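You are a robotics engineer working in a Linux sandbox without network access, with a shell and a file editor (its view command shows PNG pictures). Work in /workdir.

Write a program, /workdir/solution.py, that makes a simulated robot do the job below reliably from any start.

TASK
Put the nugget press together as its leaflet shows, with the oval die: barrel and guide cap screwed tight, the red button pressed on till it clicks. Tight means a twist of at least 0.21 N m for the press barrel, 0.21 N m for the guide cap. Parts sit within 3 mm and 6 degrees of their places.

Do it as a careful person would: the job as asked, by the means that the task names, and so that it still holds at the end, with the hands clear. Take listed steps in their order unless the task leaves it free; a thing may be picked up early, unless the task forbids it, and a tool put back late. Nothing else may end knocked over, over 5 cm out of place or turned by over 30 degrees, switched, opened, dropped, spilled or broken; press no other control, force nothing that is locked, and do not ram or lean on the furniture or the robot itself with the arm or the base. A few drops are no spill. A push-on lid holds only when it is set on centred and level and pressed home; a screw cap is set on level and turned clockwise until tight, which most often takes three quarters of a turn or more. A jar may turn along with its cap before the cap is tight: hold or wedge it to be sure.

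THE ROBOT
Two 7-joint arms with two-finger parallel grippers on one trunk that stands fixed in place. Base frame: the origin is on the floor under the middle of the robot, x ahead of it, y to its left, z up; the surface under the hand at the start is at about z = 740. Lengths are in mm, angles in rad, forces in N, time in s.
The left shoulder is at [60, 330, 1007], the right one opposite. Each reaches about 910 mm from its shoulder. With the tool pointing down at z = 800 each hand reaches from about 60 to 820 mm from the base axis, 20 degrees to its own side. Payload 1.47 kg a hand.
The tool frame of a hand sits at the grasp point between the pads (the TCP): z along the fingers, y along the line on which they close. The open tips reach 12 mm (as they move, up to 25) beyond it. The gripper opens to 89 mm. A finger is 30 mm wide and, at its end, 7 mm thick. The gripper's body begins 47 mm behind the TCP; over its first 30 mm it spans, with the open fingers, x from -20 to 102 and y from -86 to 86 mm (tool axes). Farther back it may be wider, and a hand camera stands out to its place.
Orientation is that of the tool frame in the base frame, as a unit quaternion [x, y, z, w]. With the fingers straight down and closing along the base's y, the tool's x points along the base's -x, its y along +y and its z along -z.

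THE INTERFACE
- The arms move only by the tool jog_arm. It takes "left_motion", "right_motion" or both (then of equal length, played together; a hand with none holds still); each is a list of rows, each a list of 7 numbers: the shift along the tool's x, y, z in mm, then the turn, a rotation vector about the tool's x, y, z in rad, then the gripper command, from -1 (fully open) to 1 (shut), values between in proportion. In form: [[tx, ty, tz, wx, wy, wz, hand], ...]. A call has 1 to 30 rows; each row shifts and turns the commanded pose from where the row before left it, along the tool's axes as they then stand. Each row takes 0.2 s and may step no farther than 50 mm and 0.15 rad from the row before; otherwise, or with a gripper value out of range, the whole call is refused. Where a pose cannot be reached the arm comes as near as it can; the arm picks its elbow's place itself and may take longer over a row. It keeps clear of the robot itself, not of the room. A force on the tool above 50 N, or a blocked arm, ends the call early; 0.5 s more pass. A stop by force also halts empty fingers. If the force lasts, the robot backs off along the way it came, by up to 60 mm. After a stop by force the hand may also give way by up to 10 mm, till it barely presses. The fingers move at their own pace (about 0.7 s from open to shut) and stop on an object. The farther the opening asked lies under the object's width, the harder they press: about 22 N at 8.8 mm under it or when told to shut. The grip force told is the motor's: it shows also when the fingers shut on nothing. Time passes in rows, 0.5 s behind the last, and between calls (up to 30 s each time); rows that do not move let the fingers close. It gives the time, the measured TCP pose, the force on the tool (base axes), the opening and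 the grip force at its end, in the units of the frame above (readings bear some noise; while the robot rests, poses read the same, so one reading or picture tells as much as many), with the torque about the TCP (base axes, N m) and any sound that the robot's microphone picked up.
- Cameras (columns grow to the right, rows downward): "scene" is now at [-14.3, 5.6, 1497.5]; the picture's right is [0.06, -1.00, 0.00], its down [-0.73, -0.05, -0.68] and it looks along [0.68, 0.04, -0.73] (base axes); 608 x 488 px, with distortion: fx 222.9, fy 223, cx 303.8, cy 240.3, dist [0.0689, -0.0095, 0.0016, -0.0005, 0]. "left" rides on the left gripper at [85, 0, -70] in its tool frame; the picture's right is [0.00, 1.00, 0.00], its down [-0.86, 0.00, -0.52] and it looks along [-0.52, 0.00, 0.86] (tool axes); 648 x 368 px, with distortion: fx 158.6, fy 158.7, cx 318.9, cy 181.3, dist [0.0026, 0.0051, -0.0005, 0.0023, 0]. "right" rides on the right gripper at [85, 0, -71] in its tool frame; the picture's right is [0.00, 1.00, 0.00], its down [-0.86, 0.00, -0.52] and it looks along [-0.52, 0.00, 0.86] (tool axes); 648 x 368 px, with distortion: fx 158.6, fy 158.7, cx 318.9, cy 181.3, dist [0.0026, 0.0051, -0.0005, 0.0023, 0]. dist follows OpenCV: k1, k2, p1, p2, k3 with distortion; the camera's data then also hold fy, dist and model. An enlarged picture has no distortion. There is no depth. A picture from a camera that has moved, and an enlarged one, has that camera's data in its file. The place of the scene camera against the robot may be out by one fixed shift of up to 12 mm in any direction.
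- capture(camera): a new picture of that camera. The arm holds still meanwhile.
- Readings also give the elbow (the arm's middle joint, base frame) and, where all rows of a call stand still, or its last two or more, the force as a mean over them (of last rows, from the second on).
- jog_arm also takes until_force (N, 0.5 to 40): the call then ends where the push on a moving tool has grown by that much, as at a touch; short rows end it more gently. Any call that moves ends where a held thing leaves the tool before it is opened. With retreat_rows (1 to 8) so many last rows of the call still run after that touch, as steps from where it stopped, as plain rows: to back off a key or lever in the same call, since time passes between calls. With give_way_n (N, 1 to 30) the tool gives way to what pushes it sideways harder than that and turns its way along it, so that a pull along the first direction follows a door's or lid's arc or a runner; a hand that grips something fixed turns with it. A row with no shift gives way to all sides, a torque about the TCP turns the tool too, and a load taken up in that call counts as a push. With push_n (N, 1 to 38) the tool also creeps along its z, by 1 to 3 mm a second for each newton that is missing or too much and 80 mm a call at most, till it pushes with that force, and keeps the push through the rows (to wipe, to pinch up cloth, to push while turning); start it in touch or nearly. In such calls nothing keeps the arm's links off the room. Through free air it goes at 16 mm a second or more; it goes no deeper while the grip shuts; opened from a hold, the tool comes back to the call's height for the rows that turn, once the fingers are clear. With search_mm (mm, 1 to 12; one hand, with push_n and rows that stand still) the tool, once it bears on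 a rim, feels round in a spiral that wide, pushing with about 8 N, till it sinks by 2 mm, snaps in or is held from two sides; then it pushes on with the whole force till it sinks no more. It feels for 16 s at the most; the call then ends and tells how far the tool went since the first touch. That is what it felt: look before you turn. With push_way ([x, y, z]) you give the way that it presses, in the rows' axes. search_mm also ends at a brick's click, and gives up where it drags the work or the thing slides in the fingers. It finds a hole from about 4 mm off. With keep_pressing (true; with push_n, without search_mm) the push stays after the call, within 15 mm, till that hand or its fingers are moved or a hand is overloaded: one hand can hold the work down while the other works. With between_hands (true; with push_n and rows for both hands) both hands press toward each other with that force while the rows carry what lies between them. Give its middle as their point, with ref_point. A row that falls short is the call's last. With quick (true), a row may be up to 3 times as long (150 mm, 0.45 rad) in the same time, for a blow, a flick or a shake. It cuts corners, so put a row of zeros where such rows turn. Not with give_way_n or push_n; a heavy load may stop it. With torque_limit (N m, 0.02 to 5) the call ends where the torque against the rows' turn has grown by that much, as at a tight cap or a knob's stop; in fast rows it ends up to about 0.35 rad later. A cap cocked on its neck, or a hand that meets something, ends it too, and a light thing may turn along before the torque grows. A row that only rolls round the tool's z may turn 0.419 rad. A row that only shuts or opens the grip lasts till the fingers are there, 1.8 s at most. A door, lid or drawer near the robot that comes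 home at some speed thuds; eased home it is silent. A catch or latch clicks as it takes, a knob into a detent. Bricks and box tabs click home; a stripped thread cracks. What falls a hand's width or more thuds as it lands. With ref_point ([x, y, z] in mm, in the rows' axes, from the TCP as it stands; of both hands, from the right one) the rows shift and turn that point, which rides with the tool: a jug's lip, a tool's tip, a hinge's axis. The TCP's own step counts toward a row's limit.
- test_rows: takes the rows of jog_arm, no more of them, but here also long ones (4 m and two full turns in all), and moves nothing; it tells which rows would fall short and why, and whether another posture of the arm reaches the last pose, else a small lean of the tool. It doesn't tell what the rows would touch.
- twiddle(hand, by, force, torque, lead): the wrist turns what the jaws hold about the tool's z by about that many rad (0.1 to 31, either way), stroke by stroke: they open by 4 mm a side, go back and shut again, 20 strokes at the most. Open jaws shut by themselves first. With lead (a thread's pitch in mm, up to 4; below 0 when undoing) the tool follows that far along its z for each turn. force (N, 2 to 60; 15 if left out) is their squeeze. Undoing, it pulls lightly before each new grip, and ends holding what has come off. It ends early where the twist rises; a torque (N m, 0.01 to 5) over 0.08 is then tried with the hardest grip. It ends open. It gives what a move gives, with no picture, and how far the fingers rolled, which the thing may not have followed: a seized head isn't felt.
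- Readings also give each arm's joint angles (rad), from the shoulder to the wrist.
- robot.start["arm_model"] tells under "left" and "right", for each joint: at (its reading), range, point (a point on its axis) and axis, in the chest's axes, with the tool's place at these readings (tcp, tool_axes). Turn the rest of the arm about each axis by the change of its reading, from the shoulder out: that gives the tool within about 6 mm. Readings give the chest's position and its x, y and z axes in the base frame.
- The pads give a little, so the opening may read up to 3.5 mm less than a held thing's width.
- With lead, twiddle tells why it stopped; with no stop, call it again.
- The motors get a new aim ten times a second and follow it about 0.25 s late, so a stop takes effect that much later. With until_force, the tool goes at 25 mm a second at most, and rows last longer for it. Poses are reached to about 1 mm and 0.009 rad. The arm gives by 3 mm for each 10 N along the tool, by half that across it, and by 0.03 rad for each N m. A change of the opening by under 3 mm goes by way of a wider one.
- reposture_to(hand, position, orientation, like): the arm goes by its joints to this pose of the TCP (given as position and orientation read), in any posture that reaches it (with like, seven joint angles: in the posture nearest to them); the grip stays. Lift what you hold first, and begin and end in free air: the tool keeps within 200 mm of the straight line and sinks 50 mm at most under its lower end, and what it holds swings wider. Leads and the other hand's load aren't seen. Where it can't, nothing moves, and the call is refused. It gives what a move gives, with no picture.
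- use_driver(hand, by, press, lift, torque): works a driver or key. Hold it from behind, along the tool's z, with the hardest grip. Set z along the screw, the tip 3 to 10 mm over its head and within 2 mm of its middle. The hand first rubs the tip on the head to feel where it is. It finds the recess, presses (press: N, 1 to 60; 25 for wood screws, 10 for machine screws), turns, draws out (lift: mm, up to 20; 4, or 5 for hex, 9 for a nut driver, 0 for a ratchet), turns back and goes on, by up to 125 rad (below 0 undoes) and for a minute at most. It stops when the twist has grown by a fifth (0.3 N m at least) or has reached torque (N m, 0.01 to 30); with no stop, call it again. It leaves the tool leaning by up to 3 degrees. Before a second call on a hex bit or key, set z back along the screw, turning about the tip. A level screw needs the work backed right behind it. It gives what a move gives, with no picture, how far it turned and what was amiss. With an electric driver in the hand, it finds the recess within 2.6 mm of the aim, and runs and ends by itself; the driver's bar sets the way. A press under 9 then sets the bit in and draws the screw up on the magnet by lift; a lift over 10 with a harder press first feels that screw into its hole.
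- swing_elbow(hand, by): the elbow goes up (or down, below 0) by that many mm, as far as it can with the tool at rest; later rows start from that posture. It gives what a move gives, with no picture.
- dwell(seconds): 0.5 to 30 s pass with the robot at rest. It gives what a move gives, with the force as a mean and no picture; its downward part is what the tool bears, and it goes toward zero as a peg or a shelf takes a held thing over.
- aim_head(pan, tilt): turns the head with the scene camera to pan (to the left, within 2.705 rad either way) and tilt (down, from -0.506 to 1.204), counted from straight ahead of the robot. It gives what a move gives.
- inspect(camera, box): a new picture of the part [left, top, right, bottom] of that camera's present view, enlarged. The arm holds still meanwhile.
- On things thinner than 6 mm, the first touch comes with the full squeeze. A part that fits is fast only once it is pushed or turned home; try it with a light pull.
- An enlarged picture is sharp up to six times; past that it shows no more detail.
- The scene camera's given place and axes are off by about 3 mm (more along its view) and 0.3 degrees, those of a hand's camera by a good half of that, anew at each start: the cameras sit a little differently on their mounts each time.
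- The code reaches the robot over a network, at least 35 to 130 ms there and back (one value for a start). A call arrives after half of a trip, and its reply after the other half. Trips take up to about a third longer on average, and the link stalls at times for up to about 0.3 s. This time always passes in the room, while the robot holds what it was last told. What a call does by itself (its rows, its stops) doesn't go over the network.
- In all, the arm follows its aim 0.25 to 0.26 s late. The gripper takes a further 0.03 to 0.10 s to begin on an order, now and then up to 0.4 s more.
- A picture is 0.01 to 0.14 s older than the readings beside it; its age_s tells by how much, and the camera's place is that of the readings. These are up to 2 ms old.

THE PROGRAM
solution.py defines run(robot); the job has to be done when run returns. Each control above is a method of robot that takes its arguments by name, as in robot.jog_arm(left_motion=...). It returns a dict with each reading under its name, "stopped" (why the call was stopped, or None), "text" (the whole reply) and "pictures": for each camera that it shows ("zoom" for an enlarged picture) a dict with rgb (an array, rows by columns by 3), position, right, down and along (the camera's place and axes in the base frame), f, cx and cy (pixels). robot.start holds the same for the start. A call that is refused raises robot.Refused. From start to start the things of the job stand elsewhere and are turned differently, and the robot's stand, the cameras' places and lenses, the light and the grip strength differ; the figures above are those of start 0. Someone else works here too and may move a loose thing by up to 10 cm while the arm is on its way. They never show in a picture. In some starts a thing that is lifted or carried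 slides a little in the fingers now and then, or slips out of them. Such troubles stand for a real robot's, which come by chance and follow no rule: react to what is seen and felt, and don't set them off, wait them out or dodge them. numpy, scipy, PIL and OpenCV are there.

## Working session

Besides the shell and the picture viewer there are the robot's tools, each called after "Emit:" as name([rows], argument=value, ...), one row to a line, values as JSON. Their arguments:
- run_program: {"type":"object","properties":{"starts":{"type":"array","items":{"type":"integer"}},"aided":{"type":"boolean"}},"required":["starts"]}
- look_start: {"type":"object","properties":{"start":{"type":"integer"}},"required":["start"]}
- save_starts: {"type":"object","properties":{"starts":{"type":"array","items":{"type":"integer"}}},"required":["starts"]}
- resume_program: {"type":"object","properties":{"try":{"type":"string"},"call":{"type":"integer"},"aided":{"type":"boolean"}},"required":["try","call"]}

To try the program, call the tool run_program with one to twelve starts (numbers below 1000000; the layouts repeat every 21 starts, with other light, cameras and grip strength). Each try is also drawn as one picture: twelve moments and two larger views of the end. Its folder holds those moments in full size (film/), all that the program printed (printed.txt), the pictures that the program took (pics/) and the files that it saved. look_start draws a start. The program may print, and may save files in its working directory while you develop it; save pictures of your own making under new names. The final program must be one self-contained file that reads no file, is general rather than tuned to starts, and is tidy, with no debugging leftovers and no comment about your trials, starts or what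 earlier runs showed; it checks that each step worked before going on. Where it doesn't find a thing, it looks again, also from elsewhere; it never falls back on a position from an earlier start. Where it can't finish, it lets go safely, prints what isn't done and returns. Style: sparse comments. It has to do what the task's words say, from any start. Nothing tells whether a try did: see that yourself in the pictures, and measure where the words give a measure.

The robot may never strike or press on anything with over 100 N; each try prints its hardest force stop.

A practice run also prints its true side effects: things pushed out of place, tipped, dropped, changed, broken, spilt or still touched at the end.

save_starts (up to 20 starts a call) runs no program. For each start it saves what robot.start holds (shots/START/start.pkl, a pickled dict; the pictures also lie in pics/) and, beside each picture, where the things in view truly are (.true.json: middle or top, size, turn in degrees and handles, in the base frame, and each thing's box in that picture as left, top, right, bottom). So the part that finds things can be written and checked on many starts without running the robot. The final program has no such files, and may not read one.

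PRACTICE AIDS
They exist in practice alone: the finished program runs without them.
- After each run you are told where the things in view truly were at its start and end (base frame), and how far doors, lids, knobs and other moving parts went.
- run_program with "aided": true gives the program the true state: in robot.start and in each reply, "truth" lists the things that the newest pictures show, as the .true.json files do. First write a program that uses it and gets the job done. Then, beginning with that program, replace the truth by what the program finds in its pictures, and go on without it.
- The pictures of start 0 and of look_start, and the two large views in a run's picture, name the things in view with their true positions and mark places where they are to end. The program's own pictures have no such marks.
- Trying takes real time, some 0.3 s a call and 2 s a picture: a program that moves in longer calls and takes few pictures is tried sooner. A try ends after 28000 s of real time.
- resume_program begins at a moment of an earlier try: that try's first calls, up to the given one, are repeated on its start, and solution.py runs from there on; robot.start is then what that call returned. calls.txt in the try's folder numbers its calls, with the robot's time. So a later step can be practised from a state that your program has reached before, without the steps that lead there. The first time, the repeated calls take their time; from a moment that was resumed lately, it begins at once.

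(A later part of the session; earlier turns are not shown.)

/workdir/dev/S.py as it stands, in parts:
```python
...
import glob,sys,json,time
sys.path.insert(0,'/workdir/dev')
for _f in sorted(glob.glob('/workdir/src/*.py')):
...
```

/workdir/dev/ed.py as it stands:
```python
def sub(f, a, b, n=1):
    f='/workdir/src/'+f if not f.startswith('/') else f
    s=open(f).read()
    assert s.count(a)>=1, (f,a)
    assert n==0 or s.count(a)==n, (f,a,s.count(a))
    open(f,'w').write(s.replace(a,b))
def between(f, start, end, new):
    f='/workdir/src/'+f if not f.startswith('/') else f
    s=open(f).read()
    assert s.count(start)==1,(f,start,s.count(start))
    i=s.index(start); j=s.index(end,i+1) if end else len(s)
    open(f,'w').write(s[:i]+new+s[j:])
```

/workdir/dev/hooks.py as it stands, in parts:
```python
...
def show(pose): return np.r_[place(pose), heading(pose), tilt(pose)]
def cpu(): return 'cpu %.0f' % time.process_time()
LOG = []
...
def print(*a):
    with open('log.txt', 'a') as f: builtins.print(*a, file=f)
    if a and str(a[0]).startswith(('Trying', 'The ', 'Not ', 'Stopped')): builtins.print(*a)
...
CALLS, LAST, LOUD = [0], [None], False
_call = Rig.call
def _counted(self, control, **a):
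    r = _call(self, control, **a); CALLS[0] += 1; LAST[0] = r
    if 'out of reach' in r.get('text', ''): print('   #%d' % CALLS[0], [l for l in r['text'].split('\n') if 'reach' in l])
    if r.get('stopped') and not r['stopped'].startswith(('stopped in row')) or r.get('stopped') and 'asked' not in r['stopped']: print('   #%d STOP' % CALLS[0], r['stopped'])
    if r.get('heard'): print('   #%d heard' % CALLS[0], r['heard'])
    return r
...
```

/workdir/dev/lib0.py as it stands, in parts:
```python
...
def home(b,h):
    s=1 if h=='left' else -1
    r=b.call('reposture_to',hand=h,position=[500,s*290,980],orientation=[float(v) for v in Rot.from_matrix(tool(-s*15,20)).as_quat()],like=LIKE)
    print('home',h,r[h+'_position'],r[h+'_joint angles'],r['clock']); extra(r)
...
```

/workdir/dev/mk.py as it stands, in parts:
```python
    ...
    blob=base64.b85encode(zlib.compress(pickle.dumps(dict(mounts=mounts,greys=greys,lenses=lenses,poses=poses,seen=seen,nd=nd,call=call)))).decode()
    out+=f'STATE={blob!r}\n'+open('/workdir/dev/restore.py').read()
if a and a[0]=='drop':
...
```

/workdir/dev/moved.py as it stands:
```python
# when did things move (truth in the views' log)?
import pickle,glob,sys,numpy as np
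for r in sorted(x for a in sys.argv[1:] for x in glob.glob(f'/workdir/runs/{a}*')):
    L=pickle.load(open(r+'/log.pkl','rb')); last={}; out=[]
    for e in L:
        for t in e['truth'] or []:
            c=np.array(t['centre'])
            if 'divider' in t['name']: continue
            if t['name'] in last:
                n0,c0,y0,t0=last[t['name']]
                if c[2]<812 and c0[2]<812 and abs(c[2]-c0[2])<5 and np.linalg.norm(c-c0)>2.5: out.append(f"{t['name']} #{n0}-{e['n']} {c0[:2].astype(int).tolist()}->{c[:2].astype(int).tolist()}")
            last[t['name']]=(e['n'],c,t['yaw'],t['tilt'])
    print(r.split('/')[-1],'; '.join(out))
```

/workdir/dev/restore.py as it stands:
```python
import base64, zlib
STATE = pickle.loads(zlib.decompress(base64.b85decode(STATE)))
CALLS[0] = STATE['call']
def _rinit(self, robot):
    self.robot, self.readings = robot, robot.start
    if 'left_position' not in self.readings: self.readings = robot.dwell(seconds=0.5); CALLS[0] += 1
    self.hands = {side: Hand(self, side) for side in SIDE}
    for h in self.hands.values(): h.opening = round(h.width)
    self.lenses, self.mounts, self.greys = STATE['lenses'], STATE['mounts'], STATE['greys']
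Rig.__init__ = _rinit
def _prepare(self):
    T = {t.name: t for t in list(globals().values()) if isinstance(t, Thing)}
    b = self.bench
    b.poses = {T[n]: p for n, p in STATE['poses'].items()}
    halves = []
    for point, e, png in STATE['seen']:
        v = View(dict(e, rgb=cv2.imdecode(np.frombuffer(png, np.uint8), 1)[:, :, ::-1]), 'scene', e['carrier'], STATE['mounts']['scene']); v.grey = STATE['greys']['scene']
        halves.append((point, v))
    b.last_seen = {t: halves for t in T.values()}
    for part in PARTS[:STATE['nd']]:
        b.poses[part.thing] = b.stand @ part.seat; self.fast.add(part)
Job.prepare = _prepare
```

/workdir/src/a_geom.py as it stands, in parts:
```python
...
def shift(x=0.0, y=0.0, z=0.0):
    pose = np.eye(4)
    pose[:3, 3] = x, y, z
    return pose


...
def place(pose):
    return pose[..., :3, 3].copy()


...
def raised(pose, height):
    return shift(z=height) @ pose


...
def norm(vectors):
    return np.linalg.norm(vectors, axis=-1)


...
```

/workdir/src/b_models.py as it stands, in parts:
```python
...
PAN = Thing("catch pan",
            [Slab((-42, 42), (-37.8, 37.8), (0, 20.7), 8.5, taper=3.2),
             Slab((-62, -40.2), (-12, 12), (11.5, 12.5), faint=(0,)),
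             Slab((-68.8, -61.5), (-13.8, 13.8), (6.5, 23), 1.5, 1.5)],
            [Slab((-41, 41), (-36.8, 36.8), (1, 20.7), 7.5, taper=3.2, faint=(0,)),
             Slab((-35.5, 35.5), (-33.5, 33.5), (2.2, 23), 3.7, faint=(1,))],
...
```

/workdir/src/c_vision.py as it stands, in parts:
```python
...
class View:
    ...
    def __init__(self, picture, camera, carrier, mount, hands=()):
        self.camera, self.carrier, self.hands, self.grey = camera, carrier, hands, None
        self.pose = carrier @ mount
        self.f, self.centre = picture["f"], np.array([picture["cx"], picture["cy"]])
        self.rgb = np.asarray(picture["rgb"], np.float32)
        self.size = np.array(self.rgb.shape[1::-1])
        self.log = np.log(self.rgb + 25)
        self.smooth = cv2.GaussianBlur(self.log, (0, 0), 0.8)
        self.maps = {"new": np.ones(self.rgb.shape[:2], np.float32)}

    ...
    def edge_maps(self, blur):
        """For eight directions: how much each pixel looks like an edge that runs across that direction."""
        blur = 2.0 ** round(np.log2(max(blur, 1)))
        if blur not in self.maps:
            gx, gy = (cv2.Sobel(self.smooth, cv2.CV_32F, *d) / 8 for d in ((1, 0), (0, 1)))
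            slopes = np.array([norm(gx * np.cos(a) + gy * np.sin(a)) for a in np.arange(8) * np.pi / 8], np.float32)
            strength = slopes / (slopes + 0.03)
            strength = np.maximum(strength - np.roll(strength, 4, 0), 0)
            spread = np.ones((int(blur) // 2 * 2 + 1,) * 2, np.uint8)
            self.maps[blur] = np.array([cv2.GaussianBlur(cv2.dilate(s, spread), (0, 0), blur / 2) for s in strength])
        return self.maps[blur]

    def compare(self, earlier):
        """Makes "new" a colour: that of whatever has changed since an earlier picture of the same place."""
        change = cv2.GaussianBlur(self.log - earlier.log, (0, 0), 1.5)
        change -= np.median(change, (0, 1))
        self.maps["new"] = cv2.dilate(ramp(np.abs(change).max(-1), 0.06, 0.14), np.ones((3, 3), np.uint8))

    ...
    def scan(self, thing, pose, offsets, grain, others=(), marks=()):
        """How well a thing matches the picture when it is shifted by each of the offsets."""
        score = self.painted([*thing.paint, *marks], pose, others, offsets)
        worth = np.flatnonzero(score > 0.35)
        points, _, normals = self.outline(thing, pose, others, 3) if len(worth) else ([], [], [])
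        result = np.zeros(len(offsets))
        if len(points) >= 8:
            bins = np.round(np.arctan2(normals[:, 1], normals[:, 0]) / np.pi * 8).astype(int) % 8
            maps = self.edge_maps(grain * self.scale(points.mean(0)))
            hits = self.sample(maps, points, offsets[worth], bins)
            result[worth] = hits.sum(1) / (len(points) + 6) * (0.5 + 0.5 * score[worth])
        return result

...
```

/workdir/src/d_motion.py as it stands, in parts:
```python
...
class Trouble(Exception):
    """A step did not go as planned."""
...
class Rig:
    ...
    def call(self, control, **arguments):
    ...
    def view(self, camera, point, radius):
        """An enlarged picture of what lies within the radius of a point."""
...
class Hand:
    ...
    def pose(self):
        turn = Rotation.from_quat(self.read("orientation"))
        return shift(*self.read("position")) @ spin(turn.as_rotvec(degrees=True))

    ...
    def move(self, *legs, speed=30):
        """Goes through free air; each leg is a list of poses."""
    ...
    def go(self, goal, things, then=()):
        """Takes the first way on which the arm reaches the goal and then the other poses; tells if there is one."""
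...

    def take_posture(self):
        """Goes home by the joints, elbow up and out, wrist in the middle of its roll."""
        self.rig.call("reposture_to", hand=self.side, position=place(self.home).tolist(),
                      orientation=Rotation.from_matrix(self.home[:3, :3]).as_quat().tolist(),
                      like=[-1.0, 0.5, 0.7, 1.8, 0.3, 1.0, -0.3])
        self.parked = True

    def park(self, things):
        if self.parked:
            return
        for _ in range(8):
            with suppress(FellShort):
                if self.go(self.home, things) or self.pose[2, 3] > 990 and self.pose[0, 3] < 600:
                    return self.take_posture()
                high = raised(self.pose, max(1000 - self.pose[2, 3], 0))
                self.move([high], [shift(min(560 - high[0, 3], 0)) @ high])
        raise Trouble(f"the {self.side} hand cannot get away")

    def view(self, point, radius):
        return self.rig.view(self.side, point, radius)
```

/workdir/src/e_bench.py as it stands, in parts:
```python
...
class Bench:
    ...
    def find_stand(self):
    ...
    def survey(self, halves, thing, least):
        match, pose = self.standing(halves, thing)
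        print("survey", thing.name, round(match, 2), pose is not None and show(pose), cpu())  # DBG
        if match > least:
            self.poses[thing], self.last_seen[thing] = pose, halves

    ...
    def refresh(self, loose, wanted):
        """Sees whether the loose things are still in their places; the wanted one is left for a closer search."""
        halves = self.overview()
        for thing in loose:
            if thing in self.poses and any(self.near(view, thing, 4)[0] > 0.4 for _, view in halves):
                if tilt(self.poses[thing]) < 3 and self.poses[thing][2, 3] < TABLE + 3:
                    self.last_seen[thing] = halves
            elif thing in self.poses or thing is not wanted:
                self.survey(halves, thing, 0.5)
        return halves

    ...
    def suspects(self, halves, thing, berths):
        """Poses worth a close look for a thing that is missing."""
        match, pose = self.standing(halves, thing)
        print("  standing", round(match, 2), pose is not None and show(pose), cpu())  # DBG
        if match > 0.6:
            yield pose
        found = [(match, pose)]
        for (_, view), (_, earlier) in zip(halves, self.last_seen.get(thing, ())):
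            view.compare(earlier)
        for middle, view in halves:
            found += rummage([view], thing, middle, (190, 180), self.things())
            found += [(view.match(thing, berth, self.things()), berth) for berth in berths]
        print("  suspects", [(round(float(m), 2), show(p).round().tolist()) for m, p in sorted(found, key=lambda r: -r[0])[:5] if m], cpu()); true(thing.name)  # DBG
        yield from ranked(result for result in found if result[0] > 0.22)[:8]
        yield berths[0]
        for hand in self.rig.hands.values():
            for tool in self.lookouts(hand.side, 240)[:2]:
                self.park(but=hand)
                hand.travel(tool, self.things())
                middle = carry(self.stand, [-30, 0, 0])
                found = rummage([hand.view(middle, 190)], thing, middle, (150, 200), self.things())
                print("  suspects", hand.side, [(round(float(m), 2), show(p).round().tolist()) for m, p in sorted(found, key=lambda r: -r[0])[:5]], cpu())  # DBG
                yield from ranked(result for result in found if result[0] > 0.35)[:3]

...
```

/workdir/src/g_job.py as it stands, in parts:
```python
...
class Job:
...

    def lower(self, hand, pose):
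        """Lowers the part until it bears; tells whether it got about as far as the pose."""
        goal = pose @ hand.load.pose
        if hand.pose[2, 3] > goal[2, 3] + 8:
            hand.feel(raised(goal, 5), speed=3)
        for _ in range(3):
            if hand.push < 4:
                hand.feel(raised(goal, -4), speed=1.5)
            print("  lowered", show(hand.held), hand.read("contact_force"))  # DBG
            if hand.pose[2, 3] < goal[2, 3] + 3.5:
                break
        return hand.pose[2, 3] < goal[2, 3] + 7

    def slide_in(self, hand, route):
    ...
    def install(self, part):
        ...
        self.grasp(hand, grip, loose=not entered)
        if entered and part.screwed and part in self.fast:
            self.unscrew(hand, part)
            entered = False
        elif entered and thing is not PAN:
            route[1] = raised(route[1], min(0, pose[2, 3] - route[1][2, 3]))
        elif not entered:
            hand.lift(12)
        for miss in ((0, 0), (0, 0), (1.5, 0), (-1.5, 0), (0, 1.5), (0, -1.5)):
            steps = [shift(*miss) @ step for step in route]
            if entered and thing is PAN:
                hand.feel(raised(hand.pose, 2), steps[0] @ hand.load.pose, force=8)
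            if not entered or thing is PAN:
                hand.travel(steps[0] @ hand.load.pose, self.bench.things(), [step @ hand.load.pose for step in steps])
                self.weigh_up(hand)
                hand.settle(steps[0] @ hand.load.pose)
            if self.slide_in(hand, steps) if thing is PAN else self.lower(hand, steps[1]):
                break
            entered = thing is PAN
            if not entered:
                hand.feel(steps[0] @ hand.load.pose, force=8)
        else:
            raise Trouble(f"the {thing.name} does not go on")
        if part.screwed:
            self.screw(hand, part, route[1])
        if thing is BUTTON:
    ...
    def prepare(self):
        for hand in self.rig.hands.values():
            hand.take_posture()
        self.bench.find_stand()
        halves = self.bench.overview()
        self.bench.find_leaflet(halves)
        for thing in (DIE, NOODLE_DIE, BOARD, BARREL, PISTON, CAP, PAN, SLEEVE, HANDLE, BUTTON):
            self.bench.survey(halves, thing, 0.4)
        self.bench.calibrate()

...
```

Emit:
run_program(starts=[18,19,21,23,24,27,28,30], aided=true)

```text
start 18: the program ran to its end; ended at 1058 s after 580 calls; force stops 0; side effects: none; picture: runs/029_start18/film.png
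truly, at the start (base frame, mm): catch pan middle [711.0, -94.0, 751.0], turned -97.0 degrees; oval die middle [565.0, 149.0, 758.0], turned -72.0 degrees; press piston middle [744.0, 256.0, 801.0], turned -84.0 degrees; portion sleeve middle [564.0, -53.0, 747.0], turned -112.0 degrees; press handle middle [724.0, -201.0, 747.0], turned -6.0 degrees; press barrel middle [721.0, 171.0, 773.0], turned -88.0 degrees; guide cap middle [575.0, -158.0, 753.0], turned -167.0 degrees; handle button middle [612.0, -48.0, 748.0], turned -114.0 degrees; noodle die middle [568.0, 234.0, 758.0], turned -92.0 degrees; die board middle [567.0, 191.0, 747.0], turned -92.0 degrees; nugget press stand middle [713.0, 30.0, 772.0], turned -90.0 degrees; party box cover middle [628.0, -372.0, 757.0], turned 0.0 degrees
truly, at the end (base frame, mm): catch pan middle [710.0, 30.0, 765.0], turned -90.0 degrees; oval die middle [723.0, 30.0, 793.0], turned -91.0 degrees; press piston middle [723.0, 30.0, 857.0], turned -84.0 degrees; portion sleeve middle [723.0, 30.0, 886.0], turned -112.0 degrees; press handle middle [723.0, 30.0, 900.0], turned 90.0 degrees; press barrel middle [723.0, 30.0, 829.0], turned -76.0 degrees; guide cap middle [723.0, 30.0, 866.0], turned -147.0 degrees; handle button middle [723.0, 30.0, 916.0], turned -94.0 degrees; gold divider middle [568.0, -537.0, 768.0], turned -90.0 degrees; gold divider middle [568.0, -507.0, 768.0], turned -90.0 degrees; charcoal cartridge middle [588.0, 630.0, 761.0], turned -90.0 degrees; divider holder middle [568.0, -522.0, 749.0], turned -90.0 degrees; oil filter pot middle [723.0, 525.0, 790.0], turned -90.0 degrees; enamel pot cover middle [598.0, 440.0, 761.0], turned -90.0 degrees; filter bowl middle [723.0, 697.0, 772.0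], turned -90.0 degrees; roll rack middle [730.0, -660.0, 749.0], turned 0.0 degrees
Trying again: the catch pan is not where it was.
The press is put together.

start 19: the program ran to its end; ended at 1144 s after 646 calls; force stops 0; side effects: none; picture: runs/029_start19/film.png
truly, at the start (base frame, mm): catch pan middle [678.0, -207.0, 751.0], turned -88.0 degrees; oval die middle [566.0, 68.0, 758.0], turned -69.0 degrees; press piston middle [694.0, 158.0, 801.0], turned -91.0 degrees; portion sleeve middle [559.0, -67.0, 747.0], turned 13.0 degrees; press handle middle [664.0, -277.0, 747.0], turned -180.0 degrees; press barrel middle [719.0, 49.0, 773.0], turned -86.0 degrees; guide cap middle [553.0, -152.0, 753.0], turned 145.0 degrees; handle button middle [565.0, -259.0, 748.0], turned 13.0 degrees; noodle die middle [564.0, 154.0, 758.0], turned -89.0 degrees; die board middle [565.0, 111.0, 747.0], turned -89.0 degrees; enamel pot cover middle [598.0, 340.0, 761.0], turned -90.0 degrees; party box cover middle [628.0, -472.0, 757.0], turned 0.0 degrees
truly, at the end (base frame, mm): catch pan middle [710.0, -69.0, 765.0], turned -89.0 degrees; oval die middle [723.0, -69.0, 793.0], turned -90.0 degrees; press piston middle [723.0, -70.0, 857.0], turned -103.0 degrees; portion sleeve middle [723.0, -69.0, 886.0], turned 14.0 degrees; press handle middle [723.0, -70.0, 900.0], turned -89.0 degrees; press barrel middle [723.0, -70.0, 829.0], turned -86.0 degrees; guide cap middle [723.0, -70.0, 866.0], turned 155.0 degrees; handle button middle [723.0, -70.0, 916.0], turned 13.0 degrees; gold divider middle [568.0, -607.0, 768.0], turned -90.0 degrees; gold divider middle [568.0, -637.0, 768.0], turned -90.0 degrees; divider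 holder middle [568.0, -622.0, 749.0], turned -90.0 degrees; charcoal cartridge middle [588.0, 530.0, 761.0], turned -90.0 degrees; party box cover middle [628.0, -472.0, 757.0], turned 0.0 degrees; filter bowl middle [723.0, 597.0, 772.0], turned -90.0 degrees; oil filter pot middle [723.0, 425.0, 790.0], turned -90.0 degrees; roll rack middle [730.0, -760.0, 749.0], turned 0.0 degrees
Trying again: the piston does not go on.
The press is put together.

start 21: the program ran to its end; ended at 987 s after 558 calls; force stops 0; side effects: none; picture: runs/029_start21/film.png
truly, at the start (base frame, mm): catch pan middle [722.0, -132.0, 751.0], turned -93.0 degrees; oval die middle [608.0, 189.0, 758.0], turned -57.0 degrees; press piston middle [735.0, 253.0, 801.0], turned -86.0 degrees; portion sleeve middle [559.0, -181.0, 747.0], turned 176.0 degrees; press handle middle [691.0, -207.0, 747.0], turned -6.0 degrees; press barrel middle [704.0, 158.0, 773.0], turned -88.0 degrees; guide cap middle [584.0, -89.0, 753.0], turned 85.0 degrees; handle button middle [603.0, -159.0, 748.0], turned 33.0 degrees; party box cover middle [628.0, -372.0, 757.0], turned 0.0 degrees; gold divider middle [568.0, -507.0, 768.0], turned -90.0 degrees; gold divider middle [568.0, -537.0, 768.0], turned -90.0 degrees; divider holder middle [568.0, -522.0, 749.0], turned -90.0 degrees; noodle die middle [588.0, 272.0, 758.0], turned -77.0 degrees; die board middle [598.0, 231.0, 747.0], turned -77.0 degrees; enamel pot cover middle [598.0, 440.0, 761.0], turned -90.0 degrees; nugget press stand middle [713.0, 30.0, 772.0], turned -90.0 degrees
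truly, at the end (base frame, mm): catch pan middle [711.0, 31.0, 765.0], turned -90.0 degrees; oval die middle [723.0, 30.0, 793.0], turned -90.0 degrees; press piston middle [723.0, 30.0, 857.0], turned -87.0 degrees; portion sleeve middle [723.0, 30.0, 886.0], turned 176.0 degrees; press handle middle [723.0, 30.0, 900.0], turned 90.0 degrees; press barrel middle [723.0, 30.0, 829.0], turned -78.0 degrees; guide cap middle [723.0, 30.0, 866.0], turned 105.0 degrees; handle button middle [723.0, 30.0, 916.0], turned 22.0 degrees; gold divider middle [568.0, -537.0, 768.0], turned -90.0 degrees; gold divider middle [568.0, -507.0, 768.0], turned -90.0 degrees; charcoal cartridge middle [588.0, 630.0, 761.0], turned -90.0 degrees; divider holder middle [568.0, -522.0, 749.0], turned -90.0 degrees; oil filter pot middle [723.0, 525.0, 790.0], turned -90.0 degrees; enamel pot cover middle [598.0, 440.0, 761.0], turned -90.0 degrees; filter bowl middle [723.0, 697.0, 772.0], turned -90.0 degrees; roll rack middle [730.0, -660.0, 749.0], turned 0.0 degrees
The press is put together.

start 23: the program did not end by itself; ended at 895 s after 514 calls; force stops 0; side effects: none; picture: runs/029_start23/film.png
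truly, at the start (base frame, mm): catch pan middle [727.0, -127.0, 751.0], turned -97.0 degrees; oval die middle [558.0, 139.0, 758.0], turned -74.0 degrees; press piston middle [711.0, 241.0, 801.0], turned 15.0 degrees; portion sleeve middle [559.0, -132.0, 747.0], turned 103.0 degrees; press handle middle [725.0, -212.0, 747.0], turned -4.0 degrees; press barrel middle [727.0, 156.0, 773.0], turned -81.0 degrees; guide cap middle [577.0, 14.0, 753.0], turned -110.0 degrees; handle button middle [637.0, -132.0, 748.0], turned -70.0 degrees; noodle die middle [564.0, 224.0, 758.0], turned -94.0 degrees; die board middle [561.0, 181.0, 747.0], turned -94.0 degrees; enamel pot cover middle [598.0, 440.0, 761.0], turned -90.0 degrees; gauze strainer middle [726.0, 362.0, 752.0], turned -90.0 degrees; nugget press stand middle [713.0, 30.0, 772.0], turned -90.0 degrees; party box cover middle [628.0, -372.0, 757.0], turned 0.0 degrees; oil filter pot middle [723.0, 525.0, 790.0], turned -90.0 degrees
truly, at the end (base frame, mm): catch pan middle [710.0, 30.0, 765.0], turned -90.0 degrees; oval die middle [723.0, 31.0, 793.0], turned -91.0 degrees; press piston middle [723.0, 30.0, 857.0], turned 16.0 degrees; portion sleeve middle [722.0, 30.0, 886.0], turned 103.0 degrees; press handle middle [725.0, -212.0, 747.0], turned -4.0 degrees; press barrel middle [723.0, 30.0, 829.0], turned -91.0 degrees; guide cap middle [723.0, 30.0, 866.0], turned -80.0 degrees; handle button middle [637.0, -132.0, 748.0], turned -70.0 degrees; gold divider middle [568.0, -537.0, 768.0], turned -90.0 degrees; gold divider middle [568.0, -507.0, 768.0], turned -90.0 degrees; charcoal cartridge middle [588.0, 630.0, 761.0], turned -90.0 degrees; divider holder middle [568.0, -522.0,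 749.0], turned -90.0 degrees; oil filter pot middle [723.0, 525.0, 790.0], turned -90.0 degrees; enamel pot cover middle [598.0, 440.0, 761.0], turned -90.0 degrees; filter bowl middle [723.0, 697.0, 772.0], turned -90.0 degrees; roll rack middle [730.0, -660.0, 749.0], turned 0.0 degrees

start 24: the program ran to its end; ended at 1189 s after 662 calls; force stops 0; side effects: none; picture: runs/029_start24/film.png
truly, at the start (base frame, mm): catch pan middle [720.0, -112.0, 751.0], turned -86.0 degrees; oval die middle [582.0, 164.0, 758.0], turned -86.0 degrees; press piston middle [736.0, 255.0, 801.0], turned -113.0 degrees; portion sleeve middle [721.0, -189.0, 747.0], turned -1.0 degrees; press handle middle [581.0, -235.0, 747.0], turned -168.0 degrees; press barrel middle [729.0, 156.0, 773.0], turned -115.0 degrees; guide cap middle [581.0, -19.0, 753.0], turned -125.0 degrees; handle button middle [599.0, 67.0, 748.0], turned -178.0 degrees; noodle die middle [605.0, 247.0, 758.0], turned -106.0 degrees; die board middle [593.0, 206.0, 747.0], turned -106.0 degrees; party box cover middle [628.0, -372.0, 757.0], turned 0.0 degrees; enamel pot cover middle [598.0, 440.0, 761.0], turned -90.0 degrees; gold divider middle [568.0, -507.0, 768.0], turned -90.0 degrees; nugget press stand middle [713.0, 30.0, 772.0], turned -90.0 degrees
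truly, at the end (base frame, mm): catch pan middle [710.0, 29.0, 765.0], turned -90.0 degrees; oval die middle [723.0, 30.0, 793.0], turned -91.0 degrees; press piston middle [723.0, 30.0, 857.0], turned -113.0 degrees; portion sleeve middle [723.0, 30.0, 886.0], turned -1.0 degrees; press handle middle [722.0, 30.0, 900.0], turned -90.0 degrees; press barrel middle [723.0, 30.0, 829.0], turned -105.0 degrees; guide cap middle [723.0, 30.0, 866.0], turned -118.0 degrees; handle button middle [723.0, 30.0, 916.0], turned 163.0 degrees; gold divider middle [568.0, -537.0, 768.0], turned -90.0 degrees; gold divider middle [568.0, -507.0, 768.0], turned -90.0 degrees; charcoal cartridge middle [588.0, 630.0, 761.0], turned -90.0 degrees; divider holder middle [568.0, -522.0, 749.0], turned -90.0 degrees; oil filter pot middle [723.0, 525.0, 790.0], turned -90.0 degrees; enamel pot cover middle [598.0, 440.0, 761.0], turned -90.0 degrees; filter bowl middle [723.0, 697.0, 772.0], turned -90.0 degrees; roll rack middle [730.0, -660.0, 749.0], turned 0.0 degrees
Trying again: the guide cap slipped from the fingers.
Trying again: the catch pan slipped from the fingers.
The press is put together.

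start 27: the program ran to its end; ended at 997 s after 592 calls; force stops 0; side effects: none; picture: runs/029_start27/film.png
truly, at the start (base frame, mm): catch pan middle [669.0, -102.0, 751.0], turned -91.0 degrees; oval die middle [593.0, 189.0, 758.0], turned -77.0 degrees; press piston middle [708.0, 250.0, 801.0], turned 151.0 degrees; portion sleeve middle [608.0, 117.0, 747.0], turned -167.0 degrees; press handle middle [736.0, -231.0, 747.0], turned 168.0 degrees; press barrel middle [734.0, 161.0, 773.0], turned 78.0 degrees; guide cap middle [525.0, -3.0, 753.0], turned 159.0 degrees; handle button middle [757.0, -131.0, 748.0], turned -54.0 degrees; die board middle [598.0, 232.0, 747.0], turned -97.0 degrees; noodle die middle [603.0, 274.0, 758.0], turned -97.0 degrees; party box cover middle [628.0, -372.0, 757.0], turned 0.0 degrees; gold divider middle [568.0, -507.0, 768.0], turned -90.0 degrees; enamel pot cover middle [598.0, 440.0, 761.0], turned -90.0 degrees; nugget press stand middle [713.0, 30.0, 772.0], turned -90.0 degrees
truly, at the end (base frame, mm): catch pan middle [710.0, 31.0, 765.0], turned -90.0 degrees; oval die middle [723.0, 30.0, 793.0], turned -91.0 degrees; press piston middle [723.0, 30.0, 857.0], turned 150.0 degrees; portion sleeve middle [723.0, 31.0, 886.0], turned 173.0 degrees; press handle middle [723.0, 30.0, 900.0], turned -90.0 degrees; press barrel middle [723.0, 30.0, 829.0], turned 67.0 degrees; guide cap middle [723.0, 30.0, 866.0], turned 169.0 degrees; handle button middle [723.0, 30.0, 916.0], turned -24.0 degrees; gold divider middle [568.0, -537.0, 768.0], turned -90.0 degrees; gold divider middle [568.0, -507.0, 768.0], turned -90.0 degrees; charcoal cartridge middle [588.0, 630.0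, 761.0], turned -90.0 degrees; divider holder middle [568.0, -522.0, 749.0], turned -90.0 degrees; oil filter pot middle [723.0, 525.0, 790.0], turned -90.0 degrees; enamel pot cover middle [598.0, 440.0, 761.0], turned -90.0 degrees; filter bowl middle [723.0, 697.0, 772.0], turned -90.0 degrees; roll rack middle [730.0, -660.0, 749.0], turned 0.0 degrees
The press is put together.

start 28: the program ran to its end; ended at 56 s after 28 calls; force stops 0; side effects: none; picture: runs/029_start28/film.png
truly, at the start (base frame, mm): catch pan middle [708.0, -64.0, 751.0], turned -93.0 degrees; oval die middle [601.0, 234.0, 758.0], turned -49.0 degrees; press piston middle [706.0, 265.0, 801.0], turned -118.0 degrees; portion sleeve middle [556.0, -107.0, 747.0], turned -110.0 degrees; press handle middle [734.0, -171.0, 747.0], turned -36.0 degrees; press barrel middle [581.0, 75.0, 773.0], turned -81.0 degrees; guide cap middle [554.0, -42.0, 753.0], turned -96.0 degrees; handle button middle [620.0, -91.0, 748.0], turned 77.0 degrees; noodle die middle [570.0, 314.0, 758.0], turned -69.0 degrees; die board middle [585.0, 274.0, 747.0], turned -69.0 degrees
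truly, at the end (base frame, mm): catch pan middle [708.0, -64.0, 751.0], turned -93.0 degrees; oval die middle [601.0, 234.0, 758.0], turned -49.0 degrees; press piston middle [706.0, 265.0, 801.0], turned -118.0 degrees; portion sleeve middle [556.0, -107.0, 747.0], turned -110.0 degrees; press handle middle [734.0, -171.0, 747.0], turned -36.0 degrees; press barrel middle [581.0, 75.0, 773.0], turned -81.0 degrees; guide cap middle [554.0, -42.0, 753.0], turned -96.0 degrees; handle button middle [620.0, -91.0, 748.0], turned 77.0 degrees; gold divider middle [568.0, -487.0, 768.0], turned -90.0 degrees; charcoal cartridge middle [588.0, 680.0, 761.0], turned -90.0 degrees; gold divider middle [568.0, -457.0, 768.0], turned -90.0 degrees; enamel pot cover middle [598.0, 490.0, 761.0], turned -90.0 degrees; divider holder middle [568.0, -472.0, 749.0], turned -90.0 degrees; oil filter pot middle [723.0, 575.0, 790.0], turned -90.0 degrees; roll rack middle [730.0, -610.0, 749.0], turned 0.0 degrees; filter bowl middle [723.0, 747.0, 772.0], turned -90.0 degrees
Stopped: reposture_to was refused: it found no way there; nothing moved.
Not in place: catch pan, oval die, barrel, piston, guide cap, sleeve, handle, button.

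start 30: the program ran to its end; ended at 1108 s after 628 calls; force stops 0; side effects: none; picture: runs/029_start30/film.png
truly, at the start (base frame, mm): catch pan middle [685.0, -130.0, 751.0], turned -68.0 degrees; oval die middle [598.0, 137.0, 758.0], turned -70.0 degrees; press piston middle [721.0, 251.0, 801.0], turned -75.0 degrees; portion sleeve middle [546.0, 39.0, 747.0], turned 1.0 degrees; press handle middle [638.0, -231.0, 747.0], turned -170.0 degrees; press barrel middle [715.0, 157.0, 773.0], turned 0.0 degrees; guide cap middle [544.0, -158.0, 753.0], turned -96.0 degrees; handle button middle [590.0, -75.0, 748.0], turned 100.0 degrees; noodle die middle [598.0, 223.0, 758.0], turned -90.0 degrees; die board middle [598.0, 180.0, 747.0], turned -90.0 degrees; party box cover middle [628.0, -372.0, 757.0], turned 0.0 degrees; gold divider middle [568.0, -507.0, 768.0], turned -90.0 degrees; nugget press stand middle [713.0, 30.0, 772.0], turned -90.0 degrees; gold divider middle [568.0, -537.0, 768.0], turned -90.0 degrees; divider holder middle [568.0, -522.0, 749.0], turned -90.0 degrees
truly, at the end (base frame, mm): catch pan middle [711.0, 31.0, 765.0], turned -90.0 degrees; oval die middle [723.0, 30.0, 793.0], turned -90.0 degrees; press piston middle [723.0, 30.0, 857.0], turned -75.0 degrees; portion sleeve middle [723.0, 31.0, 886.0], turned 0.0 degrees; press handle middle [723.0, 30.0, 900.0], turned -90.0 degrees; press barrel middle [723.0, 30.0, 829.0], turned -70.0 degrees; guide cap middle [723.0, 30.0, 866.0], turned -75.0 degrees; handle button middle [723.0, 30.0, 916.0], turned 90.0 degrees; gold divider middle [568.0, -537.0, 768.0], turned -90.0 degrees; gold divider middle [568.0, -507.0, 768.0], turned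 -90.0 degrees; charcoal cartridge middle [588.0, 630.0, 761.0], turned -90.0 degrees; divider holder middle [568.0, -522.0, 749.0], turned -90.0 degrees; oil filter pot middle [723.0, 525.0, 790.0], turned -90.0 degrees; enamel pot cover middle [598.0, 440.0, 761.0], turned -90.0 degrees; filter bowl middle [723.0, 697.0, 772.0], turned -90.0 degrees; roll rack middle [730.0, -660.0, 749.0], turned 0.0 degrees
The press is put together.
```

```bash
cd /workdir; tail -5 runs/029_start23/printed.txt | cut -c1-300; tail -8 runs/029_start23/log.txt | cut -c1-200; tail -4 runs/029_start23/calls.txt; ls -la runs/029_start23 | head -12; echo; cat runs/029_start28/log.txt | grep -v "^survey" | cut -c1-220; tail -14 runs/029_start28/calls.txt | tr '\n' ';'; dmesg 2>/dev/null | tail -5
```

```text
  at grip [0.2 0.2 0. ] [-0.2 -0.2  0. ]
  width 18.0 27.5 [ 0.4  0.9 -0.3]
  held 0.87 [724.7  29.4 934.5  -0.    0.2] was [724.6  29.4 934.4  -0.    0. ]
      true portion sleeve [725.0, 29.0, 942.0] 103.0 0 [935.0, 949.0]
  lowered [722.   30.4 879.3  -0.    0.2] [-0.2 -0.7  1.2]
  examine sleeve 0.84 [722.1  30.4 880.3   0.1   0. ] [507] cpu 61
      true portion sleeve [722.0, 30.0, 886.0] 103.0 0 [879.0, 893.0]
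handle [507] cpu 61 886.3
511 893.6 s dwell
512 893.7 s inspect
513 894.9 s dwell
514 895.0 s inspect
total 1656
drwxr-xr-x  4 agent agent    4096 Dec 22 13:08 .
drwxr-xr-x 56 agent agent    4096 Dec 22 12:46 ..
-rw-r--r--  1 agent agent   10165 Jan  1  1970 calls.txt
drwxr-xr-x  2 agent agent    4096 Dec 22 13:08 film
-rw-r--r--  1 agent agent 1271624 Jan  1  1970 film.png
-rw-r--r--  1 agent agent  286100 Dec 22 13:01 log.pkl
-rw-r--r--  1 agent agent    8544 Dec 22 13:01 log.txt
drwxr-xr-x  2 agent agent    4096 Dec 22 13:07 pics
-rw-r--r--  1 agent agent       0 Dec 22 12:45 printed.txt
-rw-r--r--  1 agent agent   93673 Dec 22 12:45 solution.py

stand 0.74 [732.3  79.9 740.    0.8   0. ] [157. 148. 134.]
leaflet 0.19 [84.6 -0.8  1.  -0.5 60. ] cpu 4
calib left 0.79 [723.3  79.2 736.7   0.1   0.3] [148. 151. 143.]
calib left 0.8 [723.6  81.1 736.6   0.1   0.1] [148. 151. 143.]
calib left 0.85 [723.2  80.5 736.5   0.1   0.2] [148. 151. 143.]
calib left 0.79 [723.2  80.  736.7   0.1   0.2] [148. 151. 143.]
Stopped: reposture_to was refused: it found no way there; nothing moved.
Not in place: catch pan, oval die, barrel, piston, guide cap, sleeve, handle, button.
14 35.8 s jog_arm;15 37.0 s dwell;16 37.1 s inspect;17 37.8 s test_rows;18 39.8 s jog_arm;19 41.0 s dwell;20 41.1 s inspect;21 41.8 s test_rows;22 46.4 s jog_arm;23 47.6 s dwell;24 47.7 s inspect;25 48.3 s test_rows;26 53.3 s jog_arm;27 56.1 s reposture_to;
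```

```bash
cd /workdir && sed -n '/^piston/,/^guide cap/p' runs/029_start19/log.txt | grep -v "no way\|  options" | cut -c1-150 | head -60; python dev/moved.py 029 | cut -c1-300
```

```text
piston [231] cpu 30 396.1
  plan piston left 9.5 az/lean [(-30, 30), (-30, 30)] [723.  -69.7 796.    0.2   0. ] cpu 32
  track piston 0.82 [693.7 157.8 740.   -0.    0. ]
      true press piston [694.0, 158.0, 801.0] -91.0 0 [740.0, 862.0]
  track piston 0.73 [693.9 157.5 740.   -0.    0. ]
      true press piston [694.0, 158.0, 801.0] -91.0 0 [740.0, 862.0]
  at grip [-0.4  0.3 -0.3] [-0.7 -0.2 -0.7]
  width 9.4 28.0 [-0.3  0.8  0.4]
  held 0.53 [723.6 -70.3 876.1   0.4   0.3] was [723.6 -70.5 876.2   0.4   0.2]
      true press piston [723.0, -70.0, 925.0] -92.0 0 [864.0, 987.0]
  slid? 0.63 [723.6 -70.3 876.1   0.4   0.3]
  lowered [723.  -69.9 807.8   0.2   0.2] [1.2 0.  0.7]
  lowered [723.  -69.9 807.8   0.2   0.2] [ 0.9 -0.3 -0.1]
  lowered [723.  -69.9 807.8   0.2   0.2] [ 0.4 -1.1  0.7]
  held 0.51 [722.8 -70.2 877.8  -0.2   0.4] was [721.8 -69.8 877.9  -0.2   0.3]
      true press piston [722.0, -70.0, 927.0] -93.0 0 [866.0, 988.0]
  slid? 0.66 [724.9 -71.1 874.   -0.2   0.2]
  lowered [725.6 -70.5 804.1   0.4   0.3] [0.1 0.7 0.8]
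  lowered [724.9 -70.4 804.4   0.4   0.3] [0.6 0.2 0.9]
  lowered [725.  -70.5 804.4   0.2   0.3] [ 0.3 -0.7  1.6]
  held 0.65 [722.1 -69.6 877.5   0.4   0.6] was [722.7 -69.8 877.5   0.3   0.3]
      true press piston [720.0, -69.0, 931.0] -93.0 1 [869.0, 992.0]
  lowered [724.5 -69.3 804.2   0.5   0.3] [-1.5 -0.7 -0.5]
  lowered [724.7 -69.4 804.2   0.5   0.3] [0.8 0.2 0.6]
  lowered [724.4 -69.7 804.3  -0.    0.2] [ 0.6 -0.6  1.5]
  held 0.61 [720.8 -69.2 878.3   0.    0.5] was [721.6 -69.5 878.2  -0.    0.1]
      true press piston [719.0, -68.0, 931.0] -93.0 1 [869.0, 992.0]
  lowered [721.3 -69.3 805.2   0.3   0.2] [ 1.2  0.4 -0.1]
  lowered [721.3 -69.2 805.2   0.3   0.2] [ 1.1 -0.2  1.2]
  lowered [721.4 -69.4 805.3   0.3   0.1] [1.  0.  0.8]
  held 0.38 [720.9 -69.5 877.8   0.3   0.2] was [719.8 -69.2 877.6   0.2   0.3]
      true press piston [719.0, -69.0, 930.0] -93.0 3 [868.0, 993.0]
  slid? 0.65 [722.7 -70.5 876.7   0.4   2.3]
  lowered [722.9 -69.3 803.6  -0.2   0.1] [ 0.9 -0.7  0. ]
  lowered [722.8 -69.2 803.5  -0.1   0.2] [0.3 0.  0.7]
  lowered [722.7 -69.2 803.6   0.3   0.1] [-0.1 -0.5  1. ]
  held 0.59 [723.3 -69.7 878.6   0.2   0.7] was [722.4 -68.8 878.8   0.3   0.1]
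      true press piston [721.0, -69.0, 933.0] -93.0 2 [871.0, 995.0]
  lowered [723.  -70.2 803.2   0.1   0.3] [0.8 0.4 0.6]
  lowered [723.1 -70.2 803.2   0.1   0.3] [ 0.7 -0.6  0.5]
  lowered [723.2 -70.4 803.3  -0.    0.2] [1.6 1.  0.1]
TROUBLE [325] [('left', array([719. , -70.9, 992.4, -29.5, 153. ]), 9.4)]
Trying again: the piston does not go on.
piston [325] cpu 36 578.1
  lowered [723.7  69.3 747.5  -0.5   0.7] [-1.   0.8  0.4]
  lowered [723.7  69.4 747.4  -0.    0.7] [ 0.4 -0.2  0.9]
  lowered [723.6  69.4 747.4  -0.    0.6] [-0.3 -0.8  0.5]
  set down [723.6  69.4 747.4  -0.    0.6] [-0.3 -0.8  0.5]
  examine piston 0.73 [723.7  69.8 740.5   1.7   0.2] [343] cpu 38
      true press piston [723.0, 70.0, 801.0] -94.0 0 [740.0, 862.0]
  plan piston right 9.5 az/lean [(32, 30), (30, 30)] [723.  -69.7 796.    0.2   0. ] cpu 40
  track piston 0.81 [723.6  69.7 740.5   2.5   0.2]
      true press piston [723.0, 70.0, 801.0] -94.0 0 [740.0, 862.0]
  track piston 0.72 [723.3  69.8 740.5   4.8   0.2]
      true press piston [723.0, 70.0, 801.0] -94.0 0 [740.0, 862.0]
  at grip [-0.2  0.1  0.4] [-0.6  0.2  0.1]
  width 9.6 28.0 [-0.3  0.1 -0.8]
  held 0.5 [723.4 -69.3 877.8   0.6   0.3] was [723.3 -69.1 877.8   0.6   0.2]
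      true press piston [723.0, -69.0, 936.0] -103.0 0 [875.0, 997.0]
  slid? 0.62 [725.2 -68.5 880.8   0.7   0.3]
029_start18 catch pan #50-58 [711, -94]->[673, -106]
029_start19 
029_start21 
029_start23 guide cap #63-78 [577, 14]->[644, 149]
029_start24 guide cap #64-89 [581, -19]->[571, -26]; handle button #64-89 [599, 67]->[603, 93]; catch pan #113-130 [720, -112]->[662, -97]
029_start27 
029_start28 
029_start30 
```

```bash
cd /workdir && ls -l --time-style=+%H:%M runs/029_*/log.txt | awk '{print $6,$7}'; python - <<'E'
import sys; sys.path.insert(0,'/workdir/dev')
from ed import *
sub('c_vision.py','''            strength = np.maximum(strength - np.roll(strength, 4, 0), 0)
''','''            strength = np.uint8(255 * np.maximum(strength - np.roll(strength, 4, 0), 0))
''')
sub('c_vision.py','"""For eight directions: how much each pixel looks like an edge that runs across that direction."""','"""For eight directions, from 0 to 255: how much each pixel looks like an edge across that direction."""')
sub('c_vision.py','result[worth] = hits.sum(1) / (len(points) + 6)','result[worth] = hits.sum(1) / 255 / (len(points) + 6)')
sub('c_vision.py','change = cv2.GaussianBlur(self.log - earlier.log, (0, 0), 1.5)','change = cv2.GaussianBlur(self.smooth - earlier, (0, 0), 1.3)')
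sub('c_vision.py','''        self.log = np.log(self.rgb + 25)
        self.smooth = cv2.GaussianBlur(self.log, (0, 0), 0.8)
''','''        self.smooth = cv2.GaussianBlur(np.log(self.rgb + 25), (0, 0), 0.8)
''')
sub('e_bench.py','self.poses[thing], self.last_seen[thing] = pose, halves','self.poses[thing], self.last_seen[thing] = pose, [view.smooth for _, view in halves]')
sub('e_bench.py','                    self.last_seen[thing] = halves','                    self.last_seen[thing] = [view.smooth for _, view in halves]')
sub('e_bench.py','for (_, view), (_, earlier) in zip(halves','for (_, view), earlier in zip(halves')
sub('/workdir/dev/restore.py','b.last_seen = {t: halves for t in T.values()}','b.last_seen = {t: [v.smooth for _, v in halves] for t in T.values()}')
sub('/workdir/dev/hooks.py',"def cpu(): return 'cpu %.0f' % time.process_time()","def cpu(): return 'cpu %.0f mem %d' % (time.process_time(), __import__('resource').getrusage(0).ru_maxrss // 1024)")
between('d_motion.py','    def take_posture(self):','    def view(self, point, radius):\n        return','''    def take_posture(self):
        """Goes home by the joints, elbow up and out, wrist in the middle of its roll."""
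        orientation = Rotation.from_matrix(self.home[:3, :3]).as_quat().tolist()
        for height in (0, 0, 30, 60):
            with suppress(Trouble):
                self.rig.call("reposture_to", hand=self.side, position=place(raised(self.home, height)).tolist(),
                              orientation=orientation, like=[-1.0, 0.5, 0.7, 1.8, 0.3, 1.0, -0.3])
                break
        self.parked = norm(place(self.pose) - place(self.home)) < 70

    def park(self, things):
        for _ in range(9):
            if self.parked:
                return
            with suppress(FellShort):
                if self.go(self.home, things) or self.pose[2, 3] > 990 and self.pose[0, 3] < 600:
                    self.take_posture()
                else:
                    high = raised(self.pose, max(1000 - self.pose[2, 3], 0))
                    self.move([high], [shift(min(560 - high[0, 3], 0)) @ high])
        raise Trouble(f"the {self.side} hand cannot get away")

''')
sub('g_job.py','''            hand.take_posture()
        self.bench.find_stand()
''','''            hand.take_posture()
        self.bench.park()
        self.bench.find_stand()
''')
sub('g_job.py','''    def lower(self, hand, pose):
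        """Lowers the part until it bears; tells whether it got about as far as the pose."""''','''    def lower(self, hand, pose, slack=7):
        """Lowers the part until it bears; tells whether it got to within the slack of the pose."""''')
sub('g_job.py','        return hand.pose[2, 3] < goal[2, 3] + 7\n','        return hand.pose[2, 3] < goal[2, 3] + slack\n')
sub('g_job.py','''            if self.slide_in(hand, steps) if thing is PAN else self.lower(hand, steps[1]):
''','''            if self.slide_in(hand, steps) if thing is PAN else self.lower(hand, steps[1], slack):
''')
sub('g_job.py','''        for miss in ((0, 0), (0, 0), (1.5, 0)''','''        slack = 7 if part.screwed else max(7, (part.mouth - part.stop) / 2)
        for miss in ((0, 0), (0, 0), (1.5, 0)''')
sub('/workdir/dev/hooks.py',"    r = _call(self, control, **a); CALLS[0] += 1; LAST[0] = r\n","    try: r = _call(self, control, **a)\n    except Trouble as e: print('   REFUSED', CALLS, e); raise\n    CALLS[0] += 1; LAST[0] = r\n")
E
grep -n "\.log\b" src/*.py; sed -i 's/keep.append(halves); print(i,halves/keep.append([v.smooth for _,v in halves]); R[i]._v=R[i+1]._v=None; print(i,halves/' /tmp/t3.py; python /tmp/t3.py 2>&1 | tail -5; python dev/margins.py 029 2>&1 | cut -c1-200 | head -50
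```

```text
13:10 runs/029_start18/log.txt
13:12 runs/029_start19/log.txt
13:09 runs/029_start21/log.txt
13:01 runs/029_start23/log.txt
13:12 runs/029_start24/log.txt
13:09 runs/029_start27/log.txt
12:47 runs/029_start28/log.txt
13:10 runs/029_start30/log.txt
src/c_vision.py:57:        self.smooth = cv2.GaussianBlur(np.log(self.rgb + 25), (0, 0), 0.8)
15 (486, 608, 3) [4.0, 1.0] [239, 212]
17 (486, 608, 3) [4.0, 1.0] [246, 221]
rummage [258, 232]
  removals 1284 15 [0.7, 0.8, 0.8, 0.8, 0.9] cpu 54
removals [258, 233]
('examine', 'barrel') 7 low: [(0.61, '029/23'), (0.7, '029/19'), (0.7, '029/27'), (0.71, '029/21')] med 0.71 | trouble: []
('examine', 'button') 6 low: [(0.8, '029/21'), (0.8, '029/30'), (0.81, '029/18'), (0.82, '029/19')] med 0.82 | trouble: []
('examine', 'catch pan') 15 low: [(0.48, '029/18'), (0.49, '029/18'), (0.51, '029/18'), (0.57, '029/21')] med 0.63 | trouble: []
('examine', 'guide cap') 9 low: [(0.59, '029/21'), (0.6, '029/19'), (0.63, '029/18'), (0.64, '029/23')] med 0.71 | trouble: []
('examine', 'handle') 12 low: [(0.62, '029/18'), (0.64, '029/27'), (0.65, '029/24'), (0.66, '029/18')] med 0.67 | trouble: []
('examine', 'oval die') 7 low: [(0.62, '029/21'), (0.75, '029/30'), (0.76, '029/23'), (0.79, '029/18')] med 0.79 | trouble: []
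('examine', 'piston') 8 low: [(0.53, '029/23'), (0.55, '029/21'), (0.55, '029/30'), (0.56, '029/19')] med 0.61 | trouble: []
('examine', 'sleeve') 7 low: [(0.82, '029/18'), (0.82, '029/21'), (0.83, '029/19'), (0.84, '029/23')] med 0.84 | trouble: []
('held', 'barrel') 7 low: [(0.58, '029/23'), (0.59, '029/19'), (0.6, '029/21'), (0.62, '029/30')] med 0.62 | trouble: []
('held', 'button') 6 low: [(0.78, '029/18'), (0.8, '029/30'), (0.81, '029/21'), (0.81, '029/24')] med 0.81 | trouble: []
('held', 'catch pan') 7 low: [(0.5, '029/18'), (0.6, '029/21'), (0.71, '029/24'), (0.72, '029/27')] med 0.72 | trouble: []
('held', 'guide cap') 7 low: [(0.66, '029/21'), (0.67, '029/18'), (0.67, '029/19'), (0.68, '029/23')] med 0.68 | trouble: []
('held', 'handle') 6 low: [(0.64, '029/24'), (0.65, '029/21'), (0.66, '029/19'), (0.67, '029/27')] med 0.67 | trouble: []
('held', 'oval die') 7 low: [(0.76, '029/19'), (0.83, '029/23'), (0.84, '029/27'), (0.86, '029/21')] med 0.86 | trouble: []
('held', 'piston') 13 low: [(0.34, '029/21'), (0.38, '029/19'), (0.45, '029/23'), (0.46, '029/18')] med 0.51 | trouble: []
('held', 'sleeve') 7 low: [(0.81, '029/18'), (0.86, '029/19'), (0.87, '029/21'), (0.87, '029/23')] med 0.87 | trouble: []
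('survey', 'barrel') 8 low: [(0.42, '029/21'), (0.49, '029/23'), (0.59, '029/18'), (0.62, '029/27')] med 0.63 | trouble: []
('survey', 'button') 9 low: [(0.83, '029/23'), (0.83, '029/30'), (0.84, '029/21'), (0.84, '029/27')] med 0.85 | trouble: []
('survey', 'catch pan') 8 low: [(0.54, '029/19'), (0.54, '029/27'), (0.56, '029/21'), (0.57, '029/23')] med 0.58 | trouble: []
('survey', 'die board') 8 low: [(0.42, '029/23'), (0.5, '029/27'), (0.57, '029/18'), (0.58, '029/24')] med 0.61 | trouble: []
('survey', 'guide cap') 8 low: [(0.68, '029/23'), (0.72, '029/21'), (0.72, '029/24'), (0.72, '029/27')] med 0.72 | trouble: []
('survey', 'handle') 8 low: [(0.49, '029/19'), (0.62, '029/18'), (0.63, '029/21'), (0.63, '029/23')] med 0.64 | trouble: []
('survey', 'noodle die') 8 low: [(0.75, '029/23'), (0.81, '029/18'), (0.81, '029/24'), (0.85, '029/21')] med 0.85 | trouble: []
('survey', 'oval die') 8 low: [(0.71, '029/23'), (0.88, '029/18'), (0.88, '029/21'), (0.89, '029/27')] med 0.89 | trouble: []
('survey', 'piston') 8 low: [(0.67, '029/18'), (0.68, '029/21'), (0.72, '029/23'), (0.73, '029/24')] med 0.75 | trouble: []
('survey', 'sleeve') 8 low: [(0.67, '029/18'), (0.69, '029/21'), (0.69, '029/23'), (0.72, '029/28')] med 0.74 | trouble: []
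('track', 'barrel') 14 low: [(0.47, '029/30'), (0.51, '029/23'), (0.52, '029/18'), (0.52, '029/21')] med 0.57 | trouble: []
('track', 'button') 12 low: [(0.71, '029/24'), (0.72, '029/21'), (0.75, '029/30'), (0.78, '029/19')] med 0.82 | trouble: []
('track', 'catch pan') 17 low: [(0.49, '029/21'), (0.54, '029/18'), (0.55, '029/18'), (0.57, '029/24')] med 0.7 | trouble: [0.23]
('track', 'guide cap') 18 low: [(0.61, '029/21'), (0.64, '029/18'), (0.69, '029/21'), (0.69, '029/23')] med 0.72 | trouble: []
('track', 'handle') 12 low: [(0.68, '029/19'), (0.69, '029/24'), (0.72, '029/21'), (0.73, '029/18')] med 0.74 | trouble: []
('track', 'oval die') 14 low: [(0.63, '029/23'), (0.65, '029/19'), (0.66, '029/23'), (0.67, '029/21')] med 0.73 | trouble: []
('track', 'piston') 16 low: [(0.7, '029/23'), (0.72, '029/19'), (0.73, '029/19'), (0.77, '029/18')] med 0.81 | trouble: []
('track', 'sleeve') 14 low: [(0.74, '029/18'), (0.75, '029/21'), (0.75, '029/21'), (0.77, '029/18')] med 0.79 | trouble: []
```

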